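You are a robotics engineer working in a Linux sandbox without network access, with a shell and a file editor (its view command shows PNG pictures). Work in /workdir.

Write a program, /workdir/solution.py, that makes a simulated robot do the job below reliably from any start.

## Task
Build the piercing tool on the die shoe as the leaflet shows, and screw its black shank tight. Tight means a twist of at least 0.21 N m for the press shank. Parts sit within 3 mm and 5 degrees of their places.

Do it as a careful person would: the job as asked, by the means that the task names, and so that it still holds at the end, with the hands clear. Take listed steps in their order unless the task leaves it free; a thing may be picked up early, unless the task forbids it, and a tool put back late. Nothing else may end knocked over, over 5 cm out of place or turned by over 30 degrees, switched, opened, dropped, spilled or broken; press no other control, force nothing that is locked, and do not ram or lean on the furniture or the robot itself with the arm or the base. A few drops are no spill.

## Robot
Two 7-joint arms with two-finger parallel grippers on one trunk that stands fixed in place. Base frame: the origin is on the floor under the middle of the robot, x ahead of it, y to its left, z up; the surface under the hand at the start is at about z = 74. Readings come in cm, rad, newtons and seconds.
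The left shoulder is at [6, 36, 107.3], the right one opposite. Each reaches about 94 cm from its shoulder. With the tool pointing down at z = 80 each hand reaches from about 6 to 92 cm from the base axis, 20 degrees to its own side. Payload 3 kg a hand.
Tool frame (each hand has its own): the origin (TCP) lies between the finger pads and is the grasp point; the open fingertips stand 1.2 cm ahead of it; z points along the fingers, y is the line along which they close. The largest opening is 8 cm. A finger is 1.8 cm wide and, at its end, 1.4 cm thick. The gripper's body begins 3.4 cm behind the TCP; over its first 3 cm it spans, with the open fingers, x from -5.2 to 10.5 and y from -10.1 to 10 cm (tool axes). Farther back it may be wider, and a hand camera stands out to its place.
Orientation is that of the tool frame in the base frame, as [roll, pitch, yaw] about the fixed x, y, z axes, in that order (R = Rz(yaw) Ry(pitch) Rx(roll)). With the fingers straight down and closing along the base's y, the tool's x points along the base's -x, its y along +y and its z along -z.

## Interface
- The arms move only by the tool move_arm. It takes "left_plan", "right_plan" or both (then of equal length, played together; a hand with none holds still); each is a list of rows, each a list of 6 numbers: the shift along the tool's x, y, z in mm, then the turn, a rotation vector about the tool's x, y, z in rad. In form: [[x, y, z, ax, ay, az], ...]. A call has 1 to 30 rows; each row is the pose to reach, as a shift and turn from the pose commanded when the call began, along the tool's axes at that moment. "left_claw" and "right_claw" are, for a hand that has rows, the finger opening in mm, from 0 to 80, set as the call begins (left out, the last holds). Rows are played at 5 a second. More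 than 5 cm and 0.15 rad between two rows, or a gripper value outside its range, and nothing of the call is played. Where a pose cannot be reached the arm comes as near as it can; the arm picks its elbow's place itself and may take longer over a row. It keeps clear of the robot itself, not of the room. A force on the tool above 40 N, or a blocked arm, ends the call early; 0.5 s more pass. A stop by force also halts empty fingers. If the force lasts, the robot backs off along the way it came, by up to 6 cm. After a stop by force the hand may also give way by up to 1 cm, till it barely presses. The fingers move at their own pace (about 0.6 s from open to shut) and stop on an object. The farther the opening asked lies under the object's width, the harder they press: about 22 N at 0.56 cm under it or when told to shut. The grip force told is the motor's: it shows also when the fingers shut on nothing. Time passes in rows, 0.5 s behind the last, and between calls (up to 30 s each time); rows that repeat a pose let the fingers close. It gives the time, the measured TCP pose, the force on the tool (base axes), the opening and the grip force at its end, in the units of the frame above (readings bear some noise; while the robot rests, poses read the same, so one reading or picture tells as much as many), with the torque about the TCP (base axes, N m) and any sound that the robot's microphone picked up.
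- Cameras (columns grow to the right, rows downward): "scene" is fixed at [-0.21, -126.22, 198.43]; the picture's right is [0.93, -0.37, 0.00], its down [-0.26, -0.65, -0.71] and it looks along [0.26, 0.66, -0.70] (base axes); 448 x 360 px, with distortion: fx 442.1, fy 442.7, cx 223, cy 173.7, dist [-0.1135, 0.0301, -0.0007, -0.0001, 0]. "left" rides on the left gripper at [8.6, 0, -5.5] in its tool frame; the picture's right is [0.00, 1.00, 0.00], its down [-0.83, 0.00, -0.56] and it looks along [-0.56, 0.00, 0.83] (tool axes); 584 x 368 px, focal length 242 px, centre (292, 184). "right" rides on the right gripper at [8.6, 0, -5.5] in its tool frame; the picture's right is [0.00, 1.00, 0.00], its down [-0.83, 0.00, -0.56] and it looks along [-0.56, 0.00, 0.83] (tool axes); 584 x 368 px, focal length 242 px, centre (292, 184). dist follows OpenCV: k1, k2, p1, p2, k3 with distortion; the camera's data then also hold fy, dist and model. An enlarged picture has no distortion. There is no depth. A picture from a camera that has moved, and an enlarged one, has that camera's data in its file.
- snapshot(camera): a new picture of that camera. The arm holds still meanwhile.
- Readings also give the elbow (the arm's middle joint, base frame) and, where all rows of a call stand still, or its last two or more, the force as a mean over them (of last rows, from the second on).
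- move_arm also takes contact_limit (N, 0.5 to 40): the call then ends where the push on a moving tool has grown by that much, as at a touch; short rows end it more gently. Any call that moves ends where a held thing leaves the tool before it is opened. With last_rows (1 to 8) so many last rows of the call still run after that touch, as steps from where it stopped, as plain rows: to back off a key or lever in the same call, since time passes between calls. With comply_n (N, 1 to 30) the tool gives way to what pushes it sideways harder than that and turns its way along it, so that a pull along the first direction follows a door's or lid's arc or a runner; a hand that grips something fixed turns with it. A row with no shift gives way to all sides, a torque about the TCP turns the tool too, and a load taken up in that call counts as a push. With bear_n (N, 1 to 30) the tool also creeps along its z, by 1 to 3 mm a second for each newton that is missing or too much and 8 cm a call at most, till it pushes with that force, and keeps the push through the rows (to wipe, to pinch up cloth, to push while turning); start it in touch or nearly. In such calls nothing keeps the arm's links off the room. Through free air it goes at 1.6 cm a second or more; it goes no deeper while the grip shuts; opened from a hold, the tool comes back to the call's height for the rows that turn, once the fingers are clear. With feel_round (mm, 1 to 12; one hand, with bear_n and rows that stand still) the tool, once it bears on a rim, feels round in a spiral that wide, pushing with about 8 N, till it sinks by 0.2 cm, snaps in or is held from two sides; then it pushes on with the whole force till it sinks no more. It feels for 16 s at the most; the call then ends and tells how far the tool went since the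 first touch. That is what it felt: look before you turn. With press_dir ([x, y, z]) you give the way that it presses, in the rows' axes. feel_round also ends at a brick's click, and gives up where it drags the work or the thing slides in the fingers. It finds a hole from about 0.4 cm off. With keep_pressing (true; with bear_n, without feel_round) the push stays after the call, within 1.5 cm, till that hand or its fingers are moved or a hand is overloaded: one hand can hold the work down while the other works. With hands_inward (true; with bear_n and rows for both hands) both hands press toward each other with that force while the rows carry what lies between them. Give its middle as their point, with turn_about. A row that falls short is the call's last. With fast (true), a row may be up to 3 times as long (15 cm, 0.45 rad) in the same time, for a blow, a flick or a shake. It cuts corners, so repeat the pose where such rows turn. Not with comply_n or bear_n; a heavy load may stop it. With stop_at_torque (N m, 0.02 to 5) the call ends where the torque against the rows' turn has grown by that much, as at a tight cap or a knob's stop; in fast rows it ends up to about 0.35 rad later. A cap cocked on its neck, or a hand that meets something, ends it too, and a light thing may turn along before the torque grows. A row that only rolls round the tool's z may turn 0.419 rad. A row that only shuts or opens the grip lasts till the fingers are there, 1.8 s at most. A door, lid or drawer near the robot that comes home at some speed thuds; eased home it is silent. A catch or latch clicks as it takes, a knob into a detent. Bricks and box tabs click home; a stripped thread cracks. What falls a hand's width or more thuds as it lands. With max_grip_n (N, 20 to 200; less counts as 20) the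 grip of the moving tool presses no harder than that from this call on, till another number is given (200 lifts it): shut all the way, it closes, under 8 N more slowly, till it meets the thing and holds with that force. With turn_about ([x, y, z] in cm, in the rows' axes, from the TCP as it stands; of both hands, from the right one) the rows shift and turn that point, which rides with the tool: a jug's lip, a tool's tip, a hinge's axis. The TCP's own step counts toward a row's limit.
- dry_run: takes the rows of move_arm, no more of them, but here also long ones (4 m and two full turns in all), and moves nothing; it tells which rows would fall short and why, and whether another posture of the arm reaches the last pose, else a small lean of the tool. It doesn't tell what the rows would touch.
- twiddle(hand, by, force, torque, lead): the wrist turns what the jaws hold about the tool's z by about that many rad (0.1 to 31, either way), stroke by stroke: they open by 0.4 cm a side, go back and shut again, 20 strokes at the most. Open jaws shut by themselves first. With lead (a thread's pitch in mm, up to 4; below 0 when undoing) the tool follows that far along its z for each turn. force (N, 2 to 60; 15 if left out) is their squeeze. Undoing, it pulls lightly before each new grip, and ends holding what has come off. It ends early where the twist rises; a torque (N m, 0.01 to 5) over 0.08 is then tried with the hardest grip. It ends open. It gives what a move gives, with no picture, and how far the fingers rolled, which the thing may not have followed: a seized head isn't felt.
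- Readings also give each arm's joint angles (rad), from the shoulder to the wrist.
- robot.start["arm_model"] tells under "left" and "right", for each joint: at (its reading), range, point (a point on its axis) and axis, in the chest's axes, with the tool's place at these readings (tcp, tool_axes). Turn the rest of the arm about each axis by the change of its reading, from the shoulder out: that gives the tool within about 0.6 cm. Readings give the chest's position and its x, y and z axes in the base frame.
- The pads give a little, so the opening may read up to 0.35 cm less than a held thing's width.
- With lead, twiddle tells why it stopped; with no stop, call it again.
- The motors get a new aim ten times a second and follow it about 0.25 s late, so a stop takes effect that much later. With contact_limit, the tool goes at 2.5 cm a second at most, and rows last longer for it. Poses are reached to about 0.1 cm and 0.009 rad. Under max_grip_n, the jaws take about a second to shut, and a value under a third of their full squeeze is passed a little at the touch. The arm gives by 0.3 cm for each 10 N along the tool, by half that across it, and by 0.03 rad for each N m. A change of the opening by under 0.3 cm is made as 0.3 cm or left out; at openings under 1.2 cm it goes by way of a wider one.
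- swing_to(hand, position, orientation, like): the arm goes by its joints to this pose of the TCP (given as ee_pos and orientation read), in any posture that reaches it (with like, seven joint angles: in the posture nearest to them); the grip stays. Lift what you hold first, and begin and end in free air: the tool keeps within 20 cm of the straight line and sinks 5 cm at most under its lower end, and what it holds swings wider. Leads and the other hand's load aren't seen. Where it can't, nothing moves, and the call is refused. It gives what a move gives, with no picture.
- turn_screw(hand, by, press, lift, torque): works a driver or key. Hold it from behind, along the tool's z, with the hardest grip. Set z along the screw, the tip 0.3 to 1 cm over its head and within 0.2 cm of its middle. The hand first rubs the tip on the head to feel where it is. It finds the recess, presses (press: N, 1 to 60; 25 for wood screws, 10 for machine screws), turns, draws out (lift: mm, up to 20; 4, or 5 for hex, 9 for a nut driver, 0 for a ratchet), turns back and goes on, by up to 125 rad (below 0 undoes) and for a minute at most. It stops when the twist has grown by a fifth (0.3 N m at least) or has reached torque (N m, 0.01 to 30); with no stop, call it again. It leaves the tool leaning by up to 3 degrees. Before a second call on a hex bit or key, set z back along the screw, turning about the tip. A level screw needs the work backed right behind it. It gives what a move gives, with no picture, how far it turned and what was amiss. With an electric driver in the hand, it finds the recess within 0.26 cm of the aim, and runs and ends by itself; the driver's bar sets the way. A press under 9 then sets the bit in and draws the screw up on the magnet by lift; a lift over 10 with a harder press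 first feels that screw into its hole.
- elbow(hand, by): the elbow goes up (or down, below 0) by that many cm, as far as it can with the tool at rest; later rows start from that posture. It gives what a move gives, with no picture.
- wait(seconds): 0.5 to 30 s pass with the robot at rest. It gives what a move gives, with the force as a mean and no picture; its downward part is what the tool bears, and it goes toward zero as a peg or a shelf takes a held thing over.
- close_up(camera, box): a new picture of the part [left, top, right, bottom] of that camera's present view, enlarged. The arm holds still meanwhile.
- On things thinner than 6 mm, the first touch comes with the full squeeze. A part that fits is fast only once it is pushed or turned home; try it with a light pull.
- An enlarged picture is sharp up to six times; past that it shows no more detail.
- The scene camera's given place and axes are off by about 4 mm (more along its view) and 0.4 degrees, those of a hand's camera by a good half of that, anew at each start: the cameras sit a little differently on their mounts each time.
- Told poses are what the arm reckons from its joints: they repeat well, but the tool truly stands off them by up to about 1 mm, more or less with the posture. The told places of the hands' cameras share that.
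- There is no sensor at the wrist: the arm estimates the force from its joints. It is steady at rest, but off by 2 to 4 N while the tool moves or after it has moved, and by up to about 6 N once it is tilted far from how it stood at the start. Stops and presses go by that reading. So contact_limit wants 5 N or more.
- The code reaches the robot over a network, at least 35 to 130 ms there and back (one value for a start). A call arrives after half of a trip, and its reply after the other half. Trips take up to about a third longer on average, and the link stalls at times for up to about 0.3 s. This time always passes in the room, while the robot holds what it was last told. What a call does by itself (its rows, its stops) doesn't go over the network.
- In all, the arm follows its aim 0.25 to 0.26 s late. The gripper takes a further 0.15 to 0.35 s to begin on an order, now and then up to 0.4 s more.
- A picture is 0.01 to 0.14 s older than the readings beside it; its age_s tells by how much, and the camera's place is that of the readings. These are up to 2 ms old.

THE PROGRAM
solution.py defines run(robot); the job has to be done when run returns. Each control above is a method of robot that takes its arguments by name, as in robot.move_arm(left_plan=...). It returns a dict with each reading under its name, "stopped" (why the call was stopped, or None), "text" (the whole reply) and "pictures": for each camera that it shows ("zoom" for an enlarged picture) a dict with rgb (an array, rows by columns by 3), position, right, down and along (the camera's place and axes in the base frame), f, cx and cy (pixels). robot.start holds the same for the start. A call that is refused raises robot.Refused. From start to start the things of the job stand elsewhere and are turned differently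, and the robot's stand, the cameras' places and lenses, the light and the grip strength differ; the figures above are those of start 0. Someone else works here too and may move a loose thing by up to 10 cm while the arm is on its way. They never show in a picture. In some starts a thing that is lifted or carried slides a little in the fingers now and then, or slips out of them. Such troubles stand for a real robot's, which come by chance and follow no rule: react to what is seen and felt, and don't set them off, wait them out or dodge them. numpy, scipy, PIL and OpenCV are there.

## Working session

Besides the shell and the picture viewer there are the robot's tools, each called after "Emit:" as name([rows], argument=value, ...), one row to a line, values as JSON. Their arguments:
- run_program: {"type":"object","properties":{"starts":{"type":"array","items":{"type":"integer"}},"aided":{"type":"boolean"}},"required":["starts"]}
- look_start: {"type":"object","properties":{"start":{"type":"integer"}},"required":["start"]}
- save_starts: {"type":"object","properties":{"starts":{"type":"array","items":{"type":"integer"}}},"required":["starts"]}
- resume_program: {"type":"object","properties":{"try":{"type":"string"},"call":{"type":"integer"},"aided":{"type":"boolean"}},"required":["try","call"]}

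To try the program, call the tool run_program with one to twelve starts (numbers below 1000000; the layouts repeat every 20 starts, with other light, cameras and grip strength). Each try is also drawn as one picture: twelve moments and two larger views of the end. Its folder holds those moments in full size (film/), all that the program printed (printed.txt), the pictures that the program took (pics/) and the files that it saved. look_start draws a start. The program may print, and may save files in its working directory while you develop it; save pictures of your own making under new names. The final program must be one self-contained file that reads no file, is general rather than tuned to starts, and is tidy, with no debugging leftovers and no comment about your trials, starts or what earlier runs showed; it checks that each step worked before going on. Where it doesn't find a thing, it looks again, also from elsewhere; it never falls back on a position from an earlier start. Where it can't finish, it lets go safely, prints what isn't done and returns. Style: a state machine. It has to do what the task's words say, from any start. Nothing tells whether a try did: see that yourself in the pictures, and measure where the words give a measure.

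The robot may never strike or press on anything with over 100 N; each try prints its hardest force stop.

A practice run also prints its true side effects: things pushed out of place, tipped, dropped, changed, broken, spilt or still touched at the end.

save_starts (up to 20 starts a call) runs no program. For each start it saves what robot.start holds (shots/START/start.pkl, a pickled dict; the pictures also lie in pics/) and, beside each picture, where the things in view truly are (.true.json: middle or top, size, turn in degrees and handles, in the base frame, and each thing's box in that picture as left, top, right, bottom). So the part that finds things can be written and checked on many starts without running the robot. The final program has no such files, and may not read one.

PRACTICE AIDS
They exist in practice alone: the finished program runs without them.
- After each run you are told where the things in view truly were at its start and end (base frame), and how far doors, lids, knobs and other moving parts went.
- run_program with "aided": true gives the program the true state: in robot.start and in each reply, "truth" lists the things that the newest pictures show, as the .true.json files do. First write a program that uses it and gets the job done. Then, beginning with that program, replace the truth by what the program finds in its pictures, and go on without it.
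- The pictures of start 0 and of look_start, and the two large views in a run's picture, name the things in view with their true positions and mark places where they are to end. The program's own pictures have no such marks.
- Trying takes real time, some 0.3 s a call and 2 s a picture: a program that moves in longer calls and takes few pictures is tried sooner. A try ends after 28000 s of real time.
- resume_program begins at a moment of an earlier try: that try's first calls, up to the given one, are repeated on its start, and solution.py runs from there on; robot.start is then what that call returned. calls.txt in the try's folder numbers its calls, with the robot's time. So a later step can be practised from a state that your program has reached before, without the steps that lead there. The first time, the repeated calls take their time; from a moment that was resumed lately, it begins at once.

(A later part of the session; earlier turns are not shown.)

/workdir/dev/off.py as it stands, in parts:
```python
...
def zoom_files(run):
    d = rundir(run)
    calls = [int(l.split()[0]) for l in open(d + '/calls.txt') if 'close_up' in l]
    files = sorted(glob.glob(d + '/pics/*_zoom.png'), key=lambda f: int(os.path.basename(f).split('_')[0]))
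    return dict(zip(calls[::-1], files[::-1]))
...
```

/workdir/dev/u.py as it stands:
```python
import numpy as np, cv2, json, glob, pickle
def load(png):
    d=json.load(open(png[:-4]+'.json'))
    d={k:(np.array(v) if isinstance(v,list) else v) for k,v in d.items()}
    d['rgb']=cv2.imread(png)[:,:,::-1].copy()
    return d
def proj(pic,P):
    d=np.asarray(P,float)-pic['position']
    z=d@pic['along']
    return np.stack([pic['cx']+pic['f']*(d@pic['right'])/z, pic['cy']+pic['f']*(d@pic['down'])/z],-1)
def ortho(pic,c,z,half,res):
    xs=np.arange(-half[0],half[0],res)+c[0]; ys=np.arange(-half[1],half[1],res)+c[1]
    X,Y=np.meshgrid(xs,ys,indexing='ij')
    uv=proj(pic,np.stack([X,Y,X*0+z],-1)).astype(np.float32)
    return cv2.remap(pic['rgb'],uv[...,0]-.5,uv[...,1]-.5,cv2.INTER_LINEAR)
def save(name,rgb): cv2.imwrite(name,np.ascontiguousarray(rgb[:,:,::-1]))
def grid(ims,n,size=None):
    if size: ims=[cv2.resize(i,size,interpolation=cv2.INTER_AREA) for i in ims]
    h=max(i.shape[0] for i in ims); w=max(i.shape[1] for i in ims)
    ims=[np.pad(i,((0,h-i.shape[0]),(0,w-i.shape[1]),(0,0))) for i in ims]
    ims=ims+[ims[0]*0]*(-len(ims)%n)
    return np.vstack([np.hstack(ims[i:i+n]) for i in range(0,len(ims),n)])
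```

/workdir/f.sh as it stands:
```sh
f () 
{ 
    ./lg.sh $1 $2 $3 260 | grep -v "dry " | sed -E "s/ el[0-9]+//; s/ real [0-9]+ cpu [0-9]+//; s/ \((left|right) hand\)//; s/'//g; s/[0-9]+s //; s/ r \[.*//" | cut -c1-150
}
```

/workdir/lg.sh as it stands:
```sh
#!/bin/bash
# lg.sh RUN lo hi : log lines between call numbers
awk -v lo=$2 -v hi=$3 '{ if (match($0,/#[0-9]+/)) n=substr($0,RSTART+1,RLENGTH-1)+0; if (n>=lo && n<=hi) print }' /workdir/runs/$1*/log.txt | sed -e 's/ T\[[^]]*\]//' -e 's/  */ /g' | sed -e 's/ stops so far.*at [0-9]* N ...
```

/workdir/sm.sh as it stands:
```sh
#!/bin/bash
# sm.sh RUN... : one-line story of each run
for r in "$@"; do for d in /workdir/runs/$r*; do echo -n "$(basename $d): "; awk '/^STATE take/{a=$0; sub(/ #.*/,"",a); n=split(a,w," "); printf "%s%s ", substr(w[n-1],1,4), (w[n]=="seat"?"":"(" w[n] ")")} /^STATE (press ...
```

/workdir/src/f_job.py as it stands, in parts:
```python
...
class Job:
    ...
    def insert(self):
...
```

Emit:
run_program(starts=[100,101,102,103,104,105,106,107,108,109])

```text
start 100: the program ran to its end; ended at 868 s after 459 calls; force stops 0; side effects: none; picture: runs/047_start100/film.png
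truly, at the start (base frame, cm): guide pillar middle [45.6, 15.7, 80.8], turned -124.0 degrees; die button middle [23.7, 17.6, 75.2], turned 143.0 degrees; bronze pillar collar middle [25.9, -16.8, 74.8], turned 118.0 degrees; red rubber spring middle [55.8, 16.8, 75.5], turned 99.0 degrees; piercing punch middle [31.0, -6.5, 77.1], turned -14.0 degrees; guide pillar middle [42.9, 11.7, 80.8], turned -124.0 degrees; die button middle [60.0, 2.1, 75.2], turned -27.0 degrees; bronze pillar collar middle [37.4, 29.7, 74.8], turned -125.0 degrees; red rubber spring middle [26.9, 7.6, 75.5], turned -51.0 degrees; piercing punch middle [52.1, 27.1, 77.1], turned 173.0 degrees; yellow stripper plate middle [56.0, -10.5, 74.5], turned 107.0 degrees; punch plate middle [35.8, -40.0, 76.6], turned -71.0 degrees; blue top plate middle [54.7, -43.8, 74.6], turned 174.0 degrees; press shank middle [31.4, -18.2, 75.4], turned -101.0 degrees; leaflet middle [75.9, -7.1, 87.3], turned -87.0 degrees; die shoe middle [42.0, -15.0, 75.4], turned -90.0 degrees
truly, at the end (base frame, cm): guide pillar middle [41.9, -22.1, 80.8], turned 135.0 degrees; red rubber spring middle [42.1, -8.0, 80.9], turned 141.0 degrees; guide pillar middle [42.1, -8.0, 80.8], turned 150.0 degrees; die button middle [42.0, -12.2, 76.8], turned -15.0 degrees; bronze pillar collar middle [42.0, -22.0, 77.6], turned -86.0 degrees; red rubber spring middle [41.9, -22.1, 80.9], turned -159.0 degrees; piercing punch middle [42.0, -17.9, 81.7], turned 157.0 degrees; yellow stripper plate middle [42.0, -15.0, 78.9], turned 89.0 degrees; punch plate middle [42.0, -15.1, 85.0], turned -91.0 degrees; blue top plate middle [42.0, -15.1, 85.5], turned -91.0 degrees; press shank middle [42.0, -15.1, 88.1], turned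 124.0 degrees

start 101: the program ran to its end; ended at 750 s after 413 calls; force stops 0; side effects: none; picture: runs/047_start101/film.png
truly, at the start (base frame, cm): guide pillar middle [59.1, 38.6, 80.8], turned -95.0 degrees; die button middle [38.6, 9.1, 75.2], turned 3.0 degrees; bronze pillar collar middle [42.6, 22.7, 74.8], turned -50.0 degrees; red rubber spring middle [67.9, 29.7, 75.5], turned -161.0 degrees; piercing punch middle [42.2, 33.9, 77.1], turned -88.0 degrees; guide pillar middle [58.6, 33.8, 80.8], turned -95.0 degrees; die button middle [34.1, 11.6, 75.2], turned 19.0 degrees; bronze pillar collar middle [32.3, 21.4, 74.8], turned -89.0 degrees; red rubber spring middle [34.5, 30.4, 75.5], turned 134.0 degrees; piercing punch middle [40.5, 44.7, 77.1], turned 66.0 degrees; yellow stripper plate middle [33.9, -14.7, 74.5], turned 70.0 degrees; punch plate middle [44.0, -23.0, 76.6], turned -94.0 degrees; blue top plate middle [58.6, -30.9, 74.6], turned -148.0 degrees; press shank middle [57.1, -10.1, 75.4], turned -59.0 degrees; die shoe middle [47.0, 5.0, 75.4], turned -90.0 degrees; pillar block middle [58.4, 31.4, 75.7], turned -95.0 degrees
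truly, at the end (base frame, cm): guide pillar middle [46.9, -2.0, 80.8], turned -60.0 degrees; die button middle [47.0, 2.2, 76.8], turned -42.0 degrees; bronze pillar collar middle [47.0, 12.0, 77.6], turned 11.0 degrees; red rubber spring middle [47.1, 12.0, 80.9], turned -146.0 degrees; piercing punch middle [47.0, 7.8, 81.7], turned -119.0 degrees; guide pillar middle [47.1, 12.0, 80.8], turned -31.0 degrees; die button middle [47.0, 7.8, 76.8], turned 76.0 degrees; red rubber spring middle [46.9, -2.0, 80.9], turned 58.0 degrees; piercing punch middle [46.9, 2.1, 81.7], turned 20.0 degrees; yellow stripper plate middle [47.0, 5.0, 78.9], turned 89.0 degrees; punch plate middle [47.0, 4.9, 85.0], turned -91.0 degrees; blue top plate middle [47.0, 5.0, 85.5], turned -91.0 degrees; press shank middle [47.0, 4.9, 88.1], turned -61.0 degrees

start 102: the program ran to its end; ended at 777 s after 422 calls; force stops 0; side effects: none; picture: runs/047_start102/film.png
truly, at the start (base frame, cm): guide pillar middle [61.1, 32.0, 80.8], turned -88.0 degrees; die button middle [34.2, 28.4, 75.2], turned 28.0 degrees; bronze pillar collar middle [36.1, 5.0, 74.8], turned -49.0 degrees; red rubber spring middle [49.1, 19.4, 75.5], turned -140.0 degrees; piercing punch middle [58.3, 5.0, 77.1], turned -117.0 degrees; guide pillar middle [61.2, 27.2, 80.8], turned -88.0 degrees; die button middle [47.4, 33.9, 75.2], turned -85.0 degrees; bronze pillar collar middle [54.3, 34.6, 74.8], turned -83.0 degrees; red rubber spring middle [46.2, 27.8, 75.5], turned -129.0 degrees; piercing punch middle [40.0, 20.8, 77.1], turned -164.0 degrees; yellow stripper plate middle [34.1, -26.1, 74.5], turned 104.0 degrees; punch plate middle [44.6, -22.0, 76.6], turned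 -77.0 degrees; blue top plate middle [52.5, -25.0, 74.6], turned -90.0 degrees; press shank middle [60.5, -30.5, 75.4], turned 58.0 degrees; die shoe middle [47.0, 0.0, 75.4], turned -90.0 degrees; leaflet middle [76.9, 2.6, 87.3], turned -91.0 degrees
truly, at the end (base frame, cm): guide pillar middle [46.9, -7.0, 80.8], turned -45.0 degrees; red rubber spring middle [47.1, 7.0, 80.9], turned -76.0 degrees; piercing punch middle [46.9, -2.9, 81.7], turned -44.0 degrees; guide pillar middle [47.1, 7.0, 80.8], turned -30.0 degrees; die button middle [47.0, -2.9, 76.8], turned -62.0 degrees; bronze pillar collar middle [47.0, 7.0, 77.6], turned -69.0 degrees; red rubber spring middle [46.9, -7.0, 80.9], turned -53.0 degrees; piercing punch middle [47.1, 2.8, 81.7], turned -165.0 degrees; punch plate middle [47.0, 0.0, 85.0], turned -92.0 degrees; blue top plate middle [47.0, 0.0, 85.5], turned -92.0 degrees; press shank middle [47.0, 0.0, 88.1], turned 53.0 degrees

start 103: the program ran to its end; ended at 814 s after 456 calls; force stops 0; side effects: none; picture: runs/047_start103/film.png
truly, at the start (base frame, cm): guide pillar middle [56.7, 32.6, 80.8], turned -100.0 degrees; die button middle [28.2, -12.0, 75.2], turned -94.0 degrees; bronze pillar collar middle [54.1, 1.8, 74.8], turned 149.0 degrees; red rubber spring middle [31.5, 6.2, 75.5], turned -45.0 degrees; piercing punch middle [47.7, 10.6, 77.1], turned 60.0 degrees; guide pillar middle [55.9, 27.9, 80.8], turned -100.0 degrees; die button middle [30.4, -1.9, 75.2], turned 127.0 degrees; bronze pillar collar middle [36.6, 25.6, 74.8], turned -15.0 degrees; red rubber spring middle [30.2, 13.4, 75.5], turned 94.0 degrees; piercing punch middle [39.6, 12.5, 77.1], turned 115.0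 degrees; yellow stripper plate middle [29.5, -26.8, 74.5], turned -90.0 degrees; punch plate middle [45.2, -41.8, 76.6], turned 122.0 degrees; blue top plate middle [57.4, -23.3, 74.6], turned 11.0 degrees; press shank middle [42.8, -21.3, 75.4], turned 80.0 degrees; die shoe middle [42.0, -5.0, 75.4], turned -90.0 degrees; pillar block middle [55.5, 25.5, 75.7], turned -100.0 degrees
truly, at the end (base frame, cm): guide pillar middle [42.1, 2.0, 80.8], turned -45.0 degrees; bronze pillar collar middle [42.0, -12.0, 77.6], turned 180.0 degrees; red rubber spring middle [42.1, 2.0, 80.9], turned 150.0 degrees; piercing punch middle [41.9, -7.8, 81.7], turned 43.0 degrees; guide pillar middle [41.9, -12.0, 80.8], turned -30.0 degrees; bronze pillar collar middle [42.0, 2.0, 77.6], turned 44.0 degrees; yellow stripper plate middle [42.0, -5.0, 78.9], turned -91.0 degrees; punch plate middle [42.0, -5.0, 85.0], turned 88.0 degrees; blue top plate middle [42.0, -5.0, 85.5], turned 88.0 degrees; press shank middle [42.0, -5.0, 88.1], turned -75.0 degrees

start 104: the program ran to its end; ended at 2818 s after 1164 calls; force stops 0; side effects: none; picture: runs/047_start104/film.png
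truly, at the start (base frame, cm): guide pillar middle [50.0, 23.7, 80.8], turned -113.0 degrees; die button middle [60.3, 0.7, 75.2], turned -113.0 degrees; bronze pillar collar middle [52.9, 32.9, 74.8], turned 11.0 degrees; red rubber spring middle [26.9, 9.8, 75.5], turned -114.0 degrees; piercing punch middle [28.2, 22.6, 77.1], turned -156.0 degrees; guide pillar middle [48.1, 19.3, 80.8], turned -113.0 degrees; die button middle [58.2, 33.7, 75.2], turned -119.0 degrees; bronze pillar collar middle [58.6, 7.3, 74.8], turned 36.0 degrees; red rubber spring middle [34.9, 33.2, 75.5], turned 21.0 degrees; piercing punch middle [43.9, 30.8, 77.1], turned -19.0 degrees; yellow stripper plate middle [43.0, -29.2, 74.5], turned -82.0 degrees; punch plate middle [54.9, -18.5, 76.6], turned -106.0 degrees; blue top plate middle [60.4, -33.7, 74.6], turned 180.0 degrees; press shank middle [26.5, -5.5, 75.4], turned -27.0 degrees; die shoe middle [42.0, -5.0, 75.4], turned -90.0 degrees; pillar block middle [47.1, 17.1, 75.7], turned -113.0 degrees
truly, at the end (base frame, cm): guide pillar middle [41.9, -12.1, 80.8], turned -27.0 degrees; die button middle [42.0, -2.2, 76.8], turned -131.0 degrees; bronze pillar collar middle [42.0, -12.0, 77.6], turned 132.0 degrees; red rubber spring middle [42.1, 2.0, 80.9], turned 138.0 degrees; guide pillar middle [42.1, 1.9, 80.8], turned -46.0 degrees; die button middle [42.0, -7.8, 76.8], turned -135.0 degrees; bronze pillar collar middle [42.0, 2.0, 77.6], turned 71.0 degrees; red rubber spring middle [41.9, -12.1, 80.9], turned -106.0 degrees; piercing punch middle [42.0, -7.9, 81.7], turned -47.0 degrees; yellow stripper plate middle [42.0, -5.1, 78.9], turned -91.0 degrees; punch plate middle [42.0, -5.1, 85.0], turned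 -91.0 degrees; blue top plate middle [42.0, -5.1, 85.5], turned -92.0 degrees; press shank middle [42.0, -5.1, 88.1], turned -70.0 degrees

start 105: the program ran to its end; ended at 781 s after 433 calls; force stops 0; side effects: none; picture: runs/047_start105/film.png
truly, at the start (base frame, cm): guide pillar middle [62.8, 30.0, 80.8], turned -92.0 degrees; die button middle [60.5, 40.5, 75.2], turned 143.0 degrees; bronze pillar collar middle [77.1, 27.3, 74.8], turned 156.0 degrees; red rubber spring middle [44.2, 38.2, 75.5], turned 172.0 degrees; piercing punch middle [36.6, 22.0, 77.1], turned -61.0 degrees; guide pillar middle [62.6, 25.2, 80.8], turned -92.0 degrees; die button middle [43.2, -2.8, 75.2], turned -5.0 degrees; bronze pillar collar middle [53.9, 17.7, 74.8], turned -162.0 degrees; red rubber spring middle [53.1, 10.7, 75.5], turned 78.0 degrees; piercing punch middle [47.7, 13.1, 77.1], turned -164.0 degrees; yellow stripper plate middle [38.6, -28.9, 74.5], turned 74.0 degrees; punch plate middle [48.2, -29.8, 76.6], turned -98.0 degrees; blue top plate middle [63.0, -29.2, 74.6], turned 131.0 degrees; press shank middle [42.2, -12.8, 75.4], turned -143.0 degrees; pillar block middle [62.5, 22.8, 75.7], turned -92.0 degrees; die shoe middle [52.0, -5.0, 75.4], turned -90.0 degrees
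truly, at the end (base frame, cm): guide pillar middle [51.9, -12.0, 80.8], turned -46.0 degrees; die button middle [52.0, -2.2, 76.8], turned -180.0 degrees; bronze pillar collar middle [52.1, 2.0, 77.6], turned -176.0 degrees; red rubber spring middle [52.1, 2.0, 80.9], turned -142.0 degrees; guide pillar middle [52.1, 2.0, 80.8], turned -28.0 degrees; die button middle [52.1, -7.8, 76.8], turned -56.0 degrees; bronze pillar collar middle [52.0, -12.0, 77.6], turned -13.0 degrees; red rubber spring middle [51.9, -12.1, 80.9], turned 134.0 degrees; piercing punch middle [51.9, -7.9, 81.7], turned -165.0 degrees; yellow stripper plate middle [52.0, -5.0, 78.9], turned 89.0 degrees; punch plate middle [52.0, -5.1, 85.0], turned -91.0 degrees; blue top plate middle [52.0, -5.1, 85.5], turned 89.0 degrees; press shank middle [52.0, -5.1, 88.1], turned 51.0 degrees

start 106: the program ran to its end; ended at 891 s after 449 calls; force stops 0; side effects: none; picture: runs/047_start106/film.png
truly, at the start (base frame, cm): guide pillar middle [60.7, 31.0, 80.8], turned -78.0 degrees; die button middle [64.4, 8.4, 75.2], turned -51.0 degrees; bronze pillar collar middle [68.4, -13.5, 74.8], turned -115.0 degrees; red rubber spring middle [48.0, 28.0, 75.5], turned -19.0 degrees; piercing punch middle [71.1, 15.1, 77.1], turned 55.0 degrees; guide pillar middle [61.7, 26.3, 80.8], turned -78.0 degrees; die button middle [38.8, 14.3, 75.2], turned 150.0 degrees; bronze pillar collar middle [38.3, 29.1, 74.8], turned 81.0 degrees; red rubber spring middle [46.3, 33.9, 75.5], turned 37.0 degrees; piercing punch middle [42.8, 28.5, 77.1], turned -138.0 degrees; yellow stripper plate middle [37.5, -31.8, 74.5], turned -98.0 degrees; punch plate middle [45.0, -32.3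, 76.6], turned -92.0 degrees; blue top plate middle [58.8, -38.4, 74.6], turned -170.0 degrees; press shank middle [69.2, 8.5, 75.4], turned -85.0 degrees; die shoe middle [52.0, -5.0, 75.4], turned -90.0 degrees; pillar block middle [62.2, 23.9, 75.7], turned -78.0 degrees
truly, at the end (base frame, cm): guide pillar middle [52.1, 2.0, 80.8], turned -30.0 degrees; die button middle [52.0, -7.8, 76.8], turned -94.0 degrees; bronze pillar collar middle [52.0, 2.0, 77.6], turned -130.0 degrees; red rubber spring middle [52.1, 2.0, 80.9], turned 11.0 degrees; piercing punch middle [52.0, -7.8, 81.7], turned 36.0 degrees; guide pillar middle [51.9, -12.0, 80.8], turned -30.0 degrees; bronze pillar collar middle [52.0, -12.0, 77.6], turned -84.0 degrees; red rubber spring middle [51.9, -12.1, 80.9], turned 6.0 degrees; yellow stripper plate middle [52.0, -5.0, 78.9], turned -91.0 degrees; punch plate middle [52.0, -5.0, 85.0], turned -91.0 degrees; blue top plate middle [52.0, -5.0, 85.5], turned -92.0 degrees; press shank middle [52.0, -5.0, 88.1], turned -55.0 degrees

start 107: the program ran to its end; ended at 891 s after 516 calls; force stops 0; side effects: none; picture: runs/047_start107/film.png
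truly, at the start (base frame, cm): guide pillar middle [58.5, 39.4, 80.8], turned -89.0 degrees; die button middle [48.1, 34.8, 75.2], turned -95.0 degrees; bronze pillar collar middle [40.0, 19.4, 74.8], turned 174.0 degrees; red rubber spring middle [32.8, 28.6, 75.5], turned -130.0 degrees; piercing punch middle [52.1, 19.7, 77.1], turned 81.0 degrees; guide pillar middle [58.6, 34.7, 80.8], turned -89.0 degrees; die button middle [57.4, 50.2, 75.2], turned -2.0 degrees; bronze pillar collar middle [31.7, 15.0, 74.8], turned 75.0 degrees; red rubber spring middle [60.1, 13.8, 75.5], turned 114.0 degrees; piercing punch middle [34.9, 36.9, 77.1], turned -74.0 degrees; yellow stripper plate middle [34.0, 0.4, 74.5], turned -92.0 degrees; punch plate middle [57.6, -20.1, 76.6], turned 89.0 degrees; blue top plate middle [39.2, -28.0, 74.6], turned 130.0 degrees; press shank middle [40.1, -13.6, 75.4], turned 90.0 degrees; leaflet middle [76.3, 14.5, 87.3], turned -84.0 degrees; pillar block middle [58.7, 32.3, 75.7], turned -89.0 degrees
truly, at the end (base frame, cm): guide pillar middle [46.9, -2.0, 80.8], turned -46.0 degrees; die button middle [47.1, 2.2, 76.8], turned -120.0 degrees; bronze pillar collar middle [47.0, 12.0, 77.6], turned -126.0 degrees; red rubber spring middle [47.1, 12.1, 80.9], turned 107.0 degrees; piercing punch middle [47.0, 7.8, 81.7], turned 78.0 degrees; guide pillar middle [47.1, 12.0, 80.8], turned -30.0 degrees; die button middle [47.0, 7.9, 76.8], turned 29.0 degrees; red rubber spring middle [46.9, -2.0, 80.9], turned 131.0 degrees; yellow stripper plate middle [47.0, 5.0, 78.9], turned -91.0 degrees; punch plate middle [47.0, 5.0, 85.0], turned 89.0 degrees; blue top plate middle [47.0, 5.0, 85.5], turned 88.0 degrees; press shank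 middle [47.0, 5.0, 88.1], turned 53.0 degrees

start 108: the program ran to its end; ended at 788 s after 427 calls; force stops 0; side effects: none; picture: runs/047_start108/film.png
truly, at the start (base frame, cm): guide pillar middle [68.5, 23.1, 80.8], turned -87.0 degrees; die button middle [44.0, -19.4, 75.2], turned -24.0 degrees; bronze pillar collar middle [72.0, -7.4, 74.8], turned -91.0 degrees; red rubber spring middle [68.9, 32.7, 75.5], turned -3.0 degrees; piercing punch middle [58.9, 12.2, 77.1], turned 39.0 degrees; guide pillar middle [68.8, 18.3, 80.8], turned -87.0 degrees; die button middle [49.6, 24.8, 75.2], turned -11.0 degrees; bronze pillar collar middle [43.8, -9.6, 74.8], turned -26.0 degrees; red rubber spring middle [69.7, 2.5, 75.5], turned -128.0 degrees; piercing punch middle [40.9, 6.7, 77.1], turned 176.0 degrees; yellow stripper plate middle [44.9, -35.4, 74.5], turned 90.0 degrees; punch plate middle [52.0, -39.5, 76.6], turned -98.0 degrees; blue top plate middle [63.5, -36.0, 74.6], turned -99.0 degrees; press shank middle [73.0, -27.9, 75.4], turned 132.0 degrees; die shoe middle [57.0, -10.0, 75.4], turned -90.0 degrees; pillar block middle [68.9, 15.9, 75.7], turned -87.0 degrees
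truly, at the end (base frame, cm): guide pillar middle [57.1, -3.0, 80.8], turned -30.0 degrees; bronze pillar collar middle [57.0, -17.0, 77.6], turned -136.0 degrees; red rubber spring middle [57.1, -3.0, 80.9], turned 44.0 degrees; piercing punch middle [56.9, -12.7, 81.7], turned 10.0 degrees; guide pillar middle [56.9, -17.0, 80.8], turned -29.0 degrees; die button middle [57.1, -12.8, 76.8], turned 0.0 degrees; red rubber spring middle [56.9, -17.0, 80.9], turned 157.0 degrees; yellow stripper plate middle [57.0, -10.0, 78.9], turned 89.0 degrees; punch plate middle [57.0, -10.0, 85.0], turned -92.0 degrees; blue top plate middle [57.0, -10.0, 85.5], turned -92.0 degrees; press shank middle [57.0, -10.0, 88.1], turned 18.0 degrees

start 109: the program ran to its end; ended at 1012 s after 508 calls; force stops 0; side effects: none; picture: runs/047_start109/film.png
truly, at the start (base frame, cm): guide pillar middle [65.8, 27.2, 80.8], turned -81.0 degrees; die button middle [70.4, 1.1, 75.2], turned 80.0 degrees; bronze pillar collar middle [77.1, 4.7, 74.8], turned -131.0 degrees; red rubber spring middle [75.2, 17.7, 75.5], turned -164.0 degrees; piercing punch middle [80.4, 36.8, 77.1], turned 41.0 degrees; guide pillar middle [66.6, 22.5, 80.8], turned -81.0 degrees; die button middle [52.2, 5.2, 75.2], turned 80.0 degrees; bronze pillar collar middle [57.2, 17.3, 74.8], turned 177.0 degrees; red rubber spring middle [48.4, 18.3, 75.5], turned -94.0 degrees; piercing punch middle [49.5, 34.7, 77.1], turned 74.0 degrees; yellow stripper plate middle [51.0, -15.7, 74.5], turned 107.0 degrees; punch plate middle [55.8, -41.1, 76.6], turned 118.0 degrees; blue top plate middle [73.0, -31.8, 74.6], turned 126.0 degrees; press shank middle [54.0, -28.5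, 75.4], turned -179.0 degrees; die shoe middle [62.0, -5.0, 75.4], turned -90.0 degrees; pillar block middle [67.0, 20.1, 75.7], turned -81.0 degrees
truly, at the end (base frame, cm): guide pillar middle [62.1, 2.0, 80.8], turned -30.0 degrees; die button middle [62.1, -7.8, 76.8], turned 29.0 degrees; bronze pillar collar middle [62.0, -12.0, 77.6], turned -110.0 degrees; red rubber spring middle [61.9, -12.0, 80.9], turned -166.0 degrees; piercing punch middle [61.9, -7.8, 81.7], turned 9.0 degrees; guide pillar middle [61.9, -12.0, 80.8], turned -28.0 degrees; die button middle [62.0, -2.2, 76.8], turned 133.0 degrees; bronze pillar collar middle [62.0, 2.0, 77.6], turned 176.0 degrees; red rubber spring middle [62.1, 2.1, 80.9], turned -17.0 degrees; piercing punch middle [62.1, -2.2, 81.7], turned 42.0 degrees; yellow stripper plate middle [62.0, -5.0, 78.9], turned 89.0 degrees; punch plate middle [62.0, -5.0, 85.0], turned 88.0 degrees; blue top plate middle [62.0, -5.0, 85.5], turned 88.0 degrees; press shank middle [62.0, -5.0, 88.1], turned -51.0 degrees
```

```bash
cd /workdir; ./sm.sh 047; grep -l Traceback runs/047*/log.txt; grep -c REFUSED runs/047*/log.txt; for d in runs/047*; do grep "STATE finish" $d/log.txt; done; grep -E "STOCK|IDENT|SETBACK" runs/047_start104/log.txt | cut -c1-170 | head -100
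```

```text
047_start100: i i i butt <press> butt <press> pill pill coll coll plat spri <back_off> spri plat punc [piercing punch slipped out #320] i i punc punc plat shan(move) shan(stand) shan <finish> 
047_start101: i i i butt <press> butt <press> pill pill coll coll plat spri spri <back_off> plat punc punc plat shan(stand) shan <finish> 
047_start102: i i i butt <press> butt <press> pill pill coll coll plat spri spri plat punc punc plat shan(move) shan(stand) shan <finish> 
047_start103: i i butt <press> butt [die button is not where it was #106] i butt <press> shan(move) pill pill coll coll plat spri <back_off> spri <back_off> plat punc punc plat shan(move) shan(stand) shan <finish> 
047_start104: i i i i i i i i i i i i i s i i i i i i s i i i i i i i i i i s i i i i i i s i i i i i i i butt <press> butt <press> pill [guide pillar is not where it was #607] i i i i i i i i [guide pillar is not where it was #675] i i i i i i i i i s i i i i s i i i i [guide pillar is not where it was #866] i pill [guide pillar slipped out #885] i pill coll coll plat spri <back_off> spri <back_off> plat punc punc plat shan(move) shan(stand) shan <finish> 
047_start105: i i i i butt <press> butt <press> pill pill coll coll plat spri spri <back_off> plat punc punc plat shan(move) shan(stand) shan <finish> 
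047_start106: i i i i butt <press> butt <press> pill pill coll coll plat spri spri plat punc punc plat shan(move) shan(stand) shan <finish> 
047_start107: i i i butt <press> butt <press> pill pill coll coll plat spri <back_off> spri <back_off> plat punc punc [arm was stopped on its way #344] i punc [arm was stopped on its way #360] i punc [arm was stopped on its way #378] i punc [arm was stopped on its way #398] i punc plat shan(move) shan(stand) shan <finish> 
047_start108: i i i butt <press> butt <press> pill pill coll coll plat spri spri plat punc punc plat shan(move) shan(stand) shan <finish> 
047_start109: i i i i butt <press> butt <press> plat(move) pill pill coll coll plat [yellow stripper plate slipped out #272] i plat spri <back_off> spri plat punc punc plat shan(stand) [press shank slipped out #442] i i shan(stand) shan <finish> 
runs/047_start100/log.txt:0
runs/047_start101/log.txt:0
runs/047_start102/log.txt:0
runs/047_start103/log.txt:0
runs/047_start104/log.txt:0
runs/047_start105/log.txt:0
runs/047_start106/log.txt:0
runs/047_start107/log.txt:0
runs/047_start108/log.txt:0
runs/047_start109/log.txt:0
STATE finish press shank seat #458 real 1436 cpu 95
STATE finish press shank seat #412 real 1359 cpu 75
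STATE finish press shank seat #420 real 1315 cpu 80
STATE finish press shank seat #455 real 1430 cpu 85
STATE finish press shank seat #1162 real 3877 cpu 1356
STATE finish press shank seat #432 real 1438 cpu 109
STATE finish press shank seat #448 real 1482 cpu 117
STATE finish press shank seat #514 real 1493 cpu 105
STATE finish press shank seat #426 real 1404 cpu 99
STATE finish press shank seat #507 real 1849 cpu 134
  IDENT [58.4  7.4 74.7] bronze collar [58.6  7.4 74.9] axis [ 0. -0.  1.]
  IDENT [47.8 19.3 80.7] guide pillar [49.9 23.7 81. ] axis [0. 0. 1.]
  IDENT [47.8 19.3 80.7]
  IDENT [53.  33.  74.7] bronze collar [52.8 32.9 74.8] axis [ 0. -0.  1.]
  IDENT [28.  22.8 77.1] piercing punch [28.1 22.6 77.2] axis [ 0. -0.  1.]
  IDENT [43.8 30.8 77.1] piercing punch [43.7 30.8 77.2] axis [0. 0. 1.]
  IDENT [26.3 -5.4 75.3] press shank [27.5 -5.6 76.1] axis [-0.15 -0.02  0.99]
  IDENT [ 65.7 -61.2  74.7]
  IDENT [39.4 28.5 74.7]
  IDENT [66.  53.6 74.7]
  IDENT [49.5 33.5 74.7]
  IDENT [ 56.8 -24.7  74.7]
  STOCK gone punch[28.6,23.0,77.2] shank[27.5,-5.6,76.1] new pillar[48.0,19.5,80.7] doubts punch[27.8,22.6,77.1] shankL[44.3,-43.5,75.3] shank[43.9,-42.9,75.9] punchL[26.
  IDENT [27.8 22.6 77.1] piercing punch [28.  22.6 77.2] axis [0. 0. 1.]
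  IDENT [ 44.3 -43.5  75.3]
  IDENT [ 20.7 -22.5  75.3]
  IDENT [27.6 -5.7 75.9]
  IDENT [24.6 41.8 75.3]
  STOCK gone pillar[48.0,19.5,80.7] new doubts shankL[26.3,-5.5,75.3] pillarL[80.5,-54.9,74.7] pillarL[49.6,33.5,74.7] pillarL[70.5,-62.7,74.7]
  IDENT [ 80.5 -54.9  74.7]
  IDENT [ 70.5 -62.7  74.7]
  IDENT [ 80.1 -42.7  74.7]
  IDENT [68.5 47.7 74.7]
  IDENT [ 65.9 -55.2  74.7]
  IDENT [36.5 46.7 74.7]
  IDENT [ 21.1 -31.1  75.9]
  IDENT [ 79.5 -47.6  75.9] guide pillar [ 76.7 -54.9  77.5] axis [-0.52 -0.74  0.44]
  IDENT [ 79.5 -47.6  75.9]
  STOCK gone new doubts shankL[26.3,-5.4,75.3] shankL[43.7,-42.9,75.3] shank[25.9,38.9,75.9] shankL[20.7,-26.5,75.3]
  IDENT [25.9 38.9 75.9]
  IDENT [ 20.7 -26.5  75.3]
  IDENT [61.8 52.9 75.3]
  IDENT [26.3 -5.4 75.3]
  IDENT [ 43.7 -42.9  75.3]
  STOCK gone pillar[49.9,23.7,81.0] new doubts pillar[49.7,23.6,80.7] pillar[47.8,19.3,80.7] pillar[47.6,19.2,83.5] pillarL[79.6,48.1,74.7]
  IDENT [49.7 23.6 80.7] guide pillar [47.8 19.3 80.8] axis [ 0. -0.  1.]
  IDENT [17.6 47.5 75.9]
  IDENT [ 68.8 -47.9  75.3]
  IDENT [ 19.5 -22.8  75.3]
  IDENT [ 44.3 -43.6  75.3]
  IDENT [26.3 -5.5 75.3] press shank [26.4 -5.5 75.3] axis [ 0.89 -0.45 -0.07]
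SETBACK the guide pillar is not where it was
  STOCK gone new doubts pillarL[60.7,-42.7,74.8] pillarL[67.8,-44.6,74.8] pillarL[53.0,-42.4,74.8] pillarL[58.9,-42.9,74.8]
  IDENT [ 60.7 -42.7  74.8]
  IDENT [ 76.7 -54.9  77.5]
  IDENT [ 67.8 -44.6  74.8]
  IDENT [ 48.7 -14.7  77.7]
  IDENT [ 53.  -42.4  74.8]
  IDENT [ 64.4 -44.3  74.8]
  IDENT [ 65.2 -25.4  74.8] guide pillar [ 65.5 -25.3  75.6] axis [-0.05 -0.99  0.14]
SETBACK the guide pillar is not where it was
  STOCK gone new doubts pillarL[56.9,-24.2,74.8] pillarL[65.4,-25.5,74.8] pillarL[63.0,-26.5,74.8] pillarL[67.4,-42.3,74.8]
  IDENT [ 65.4 -25.5  74.8]
  IDENT [ 63.  -26.5  74.8]
  IDENT [48.4  9.3 75.7]
  IDENT [50.1 -3.8 74.8]
  IDENT [51.1 -3.5 80.2]
  IDENT [65.  -7.2 80.2]
  IDENT [ 56.9 -24.2  74.8]
  IDENT [ 67.4 -42.3  74.8]
  STOCK gone shankL[26.4,-5.1,75.3] new doubts pillar[49.7,23.8,80.7] pillarL[65.9,-54.9,74.7] pillarL[65.7,-61.3,74.7] shank[44.0,-42.9,75.9]
  IDENT [49.7 23.8 80.7] guide pillar [49.6 33.4 75.1] axis [0.04 1.   0.06]
  IDENT [26.2 -5.3 75.3]
  IDENT [ 44.  -42.9  75.9]
  STOCK gone pillarL[49.6,33.4,75.1] new doubts pillar[49.7,23.7,80.7] shankL[26.3,-5.5,75.3] shankL[44.3,-43.6,75.3] pillarL[79.4,49.0,74.7]
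  IDENT [49.7 23.7 80.7] guide pillar [49.7 33.4 75.4] axis [0.02 0.99 0.11]
  IDENT [17.6 47.5 75.9]
  IDENT [26.3 -5.5 75.3] press shank [26.4 -5.5 75.4] axis [ 0.89 -0.45 -0.07]
SETBACK the guide pillar is not where it was
  STOCK gone new pillar[49.7,23.8,80.7] doubts
SETBACK the guide pillar slipped out
  STOCK gone new pillar[49.7,23.7,80.7] doubts
```

```bash
cd /workdir && . ./f.sh; f 047_start107 334 346; f 047_start107 352 362;  f 047_start107 392 416; grep CAL runs/047_start104/log.txt | cut -c1-250; grep CAL runs/047_start103/log.txt | cut -c1-250; python3 - <<'E'
import sys; sys.path.insert(0,'/workdir/dev')
from off import *
z=zoom_files('047_start104'); ks=sorted(z); print(ks[:60])
ims=[cv2.imread(z[n]) for n in ks[:12]]
cv2.imwrite('/workdir/pics/m.png',grid(ims,3,(584,368)))
E
```

```text
 #334 l {left_claw: 25.0} p[47.05 7.93 85.34] a[-1.32 0.9 -0.56] F[-0.4 0. -1.1] o2.5 g0.2
 #335 l p[47. 7.93 91.54] a[-1.32 0.9 -0.56] F[-1. -0.5 -1.7] o2.5 g0.1
STATE check piercing punch seat #335
 SEE height_over_seat piercing punch sc 0.76 n [115] at [47.01 7.93 78.65] d [-0.02 0.07 0.12]
STATE next_step piercing punch seat #336
STATE approach piercing punch seat #337
 #338 l {left_claw: 30.0} p[47. 7.92 91.54] a[-1.32 0.9 -0.56] F[-1. -0.1 -2.1] o3.01 g0.1
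 #339 l p[34.95 36.74 89.06] a[-0.79 -0.2 0.56] F[ 0.2 -0.7 0.3] o3.01 g0.3
 SEE measure piercing punch sc 0.82 n [168] at [34.86 36.92 74.04] d [-0.07 0.22 0. ]
STATE take piercing punch seat #340
 #341 l p[34.87 36.94 84.88] a[-0.79 -0.2 -0.36] F[-1.2 -1.2 -1.3] o3.01 g0.1
 SEE measure piercing punch sc 0.81 n [172] at [34.87 36.91 74.03] d [ 0.01 -0.02 -0. ]
 #343 l p[34.92 36.85 83.35] a[-0.79 0. 0.36] F[-1.2 -1.2 -1.2] o3.01 g0.3
 #344 l {contact_limit: 12} p[34.85 36.94 80.94] a[-0.79 0. 0.36] F[ 1.1 0.2 -0.6] o3.01 g0.1 left hand out of reach, approached as far as the arm can
SETBACK the arm was stopped on its way
STATE recover piercing punch seat #344
 #345 l {left_claw: 30.099999999999998} p[34.85 36.94 80.94] a[-0.79 0. 0.36] F[ 1. 0.1 -0.6] o3.01 g0.1
 #346 l p[ 34.94 36.98 100. ] a[-0.78 0.3 0.36] F[-0.3 -0.8 -1. ] o3.01 g0.0
STATE find_parts #352
 STOCK gone new punch[34.8,36.9,77.1] doubts
STATE inspect #352
STATE next_step #352
STATE approach piercing punch seat #353
 #354 l {left_claw: 30.0} p[ 38.62 45.94 102.2 ] a[ 0. 30.2 -0.04] F[ 0.1 0.5 -0.7] o3.01 g0.0
 #355 l p[34.82 36.96 89.03] a[-0.26 0.2 0.16] F[-1. -1.1 -0.3] o3.01 g0.0
 SEE measure piercing punch sc 0.83 n [169] at [34.88 36.88 73.99] d [ 0.04 -0.06 0.01]
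STATE take piercing punch seat #356
 #357 l p[34.86 36.9 84.8 ] a[-0.26 0.2 0.16] F[-0.5 0.3 -0.9] o3.01 g0.0
 SEE measure piercing punch sc 0.84 n [173] at [34.88 36.89 74.01] d [0. 0.01 0.02]
 #359 l p[34.85 36.91 83.26] a[-0.26 0. -0.06] F[ 1. -0.4 -0.4] o3.01 g0.1
 #360 l {contact_limit: 12} p[34.85 36.87 81.02] a[-0.26 0. 0.16] F[-0.5 -0.9 -1.6] o3.01 g0.1 left hand out of reach, approached as far as the arm ca
SETBACK the arm was stopped on its way
STATE recover piercing punch seat #360
 #361 l {left_claw: 30.099999999999998} p[34.84 36.88 81.01] a[-0.26 0.2 0.16] F[-0.5 -0.9 -1.7] o3.01 g0.1
 #362 l p[34.85 36.95 99.93] a[-0.26 0. 0.16] F[-0.3 0. 0. ] o3.01 g0.0
 #392 l {left_claw: 30.0} p[ 38.6 45.85 102.23] a[ 0. 30. 0.16] F[-0.3 -0.5 -0.8] o3.01 g0.1
 #393 l p[34.83 36.89 88.98] a[ 0.79 0.2 -0.16] F[ 0.3 -0.5 -0.3] o3.01 g0.1
 SEE measure piercing punch sc 0.85 n [168] at [34.91 36.9 73.99] d [ 0.04 -0.04 0.01]
STATE take piercing punch seat #394
 #395 l p[34.92 36.83 84.8 ] a[ 0.78 0.2 -0.16] F[-0.9 -1.5 -0.7] o3.01 g0.1
 SEE measure piercing punch sc 0.79 n [172] at [34.91 36.9 74.01] d [-0.01 0. 0.02]
 #397 l p[34.88 36.86 83.28] a[ 0.79 0.2 -0.16] F[-0.6 -0.4 -1.2] o3.01 g0.0
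 #398 l {contact_limit: 12} p[34.85 36.88 80.94] a[ 0.79 0.2 -0.16] F[-0.7 -0.9 0.1] o3.01 g0.0 left hand out of reach, approached as far as the arm c
SETBACK the arm was stopped on its way
STATE recover piercing punch seat #398
 #399 l {left_claw: 30.099999999999998} p[34.85 36.88 80.94] a[ 0.79 0.2 -0.16] F[-0.6 -0.9 0.2] o3.01 g0.0
 #400 l p[ 34.83 36.87 100. ] a[ 0.79 -0.2 0.16] F[ 0.6 -0.7 0.7] o3.01 g0.2
 #401 l p[ 38.2 27.76 101.91] a[-0. 35.3 -0.16] F[-1.1 0.9 -1.9] o3.01 g0.1
 #403 l p[ 46.63 36.86 101.51] a[-0. 41.5 0.06] F[ 0. 0.1 -1.3] o3.01 g0.0
 #405 l p[ 38.54 45.9 102.3 ] a[-0. 30.6 0.16] F[-0.3 0.3 -1.2] o3.01 g0.1
STATE find_parts #406
 STOCK gone new punch[34.9,36.9,77.1] doubts
STATE inspect #406
STATE next_step #406
 #413 l p[ 38.04 61.97 109.35] a[ 0. -0.2 0.16] F[-0.4 0. -1.3] o3.01 g0.1
 #414 swing_to l {hand: left, position: [38.01, 62.0, 109.29], orientation: [3.141592653589793, 0.0, 3.141592653589793], like: [-0.463, -0.442, -0.202
STATE approach piercing punch seat #415
 #416 r {right_claw: 30.0} p[ 38.14 -61.98 109.16] a[ 0. -0.3 0.46] F[ 0.3 -0.2 0.5] o2.98 g0.1
CAL right True mount [ 8.56 -0.01 -5.45] off [-0.07  0.07 -0.09] lens [-0.12  0.25 -0.05] rv[ 0.21 -0.02 -0.21] shoe [41.93 -4.98 73.97] rv[  -0.      0.   -156.95]
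CAL left True mount [ 8.57  0.   -5.46] off [-0.05  0.09  0.01] lens [ 0.35  0.18 -0.31] rv[-0.49 -0.94  0.77] shoe [41.96 -4.83 73.94] rv[   0.04    0.05 -158.65]
CAL right True mount [ 8.55 -0.01 -5.46] off [-0.11  0.03 -0.1 ] lens [0.13 0.03 0.38] rv[-0.57 -0.27  0.15] shoe [42.01 -5.07 73.98] rv[ -0.02   0.02 156.85]
CAL left True mount [ 8.58  0.01 -5.46] off [-0.06  0.05  0.  ] lens [ 0.02 -0.26 -0.01] rv[-0.49  0.15  0.07] shoe [41.97 -5.05 73.97] rv[ -0.02   0.02 156.98]
[5, 7, 9, 11, 13, 15, 19, 21, 23, 25, 27, 29, 31, 32, 34, 35, 37, 38, 40, 41, 43, 44, 47, 48, 50, 51, 53, 54, 56, 57, 59, 60, 64, 66, 68, 72, 74, 76, 80, 82, 84, 88, 90, 92, 97, 99, 101, 106, 108, 110, 114, 116, 118, 123, 125, 127, 134, 139, 141, 146]
```

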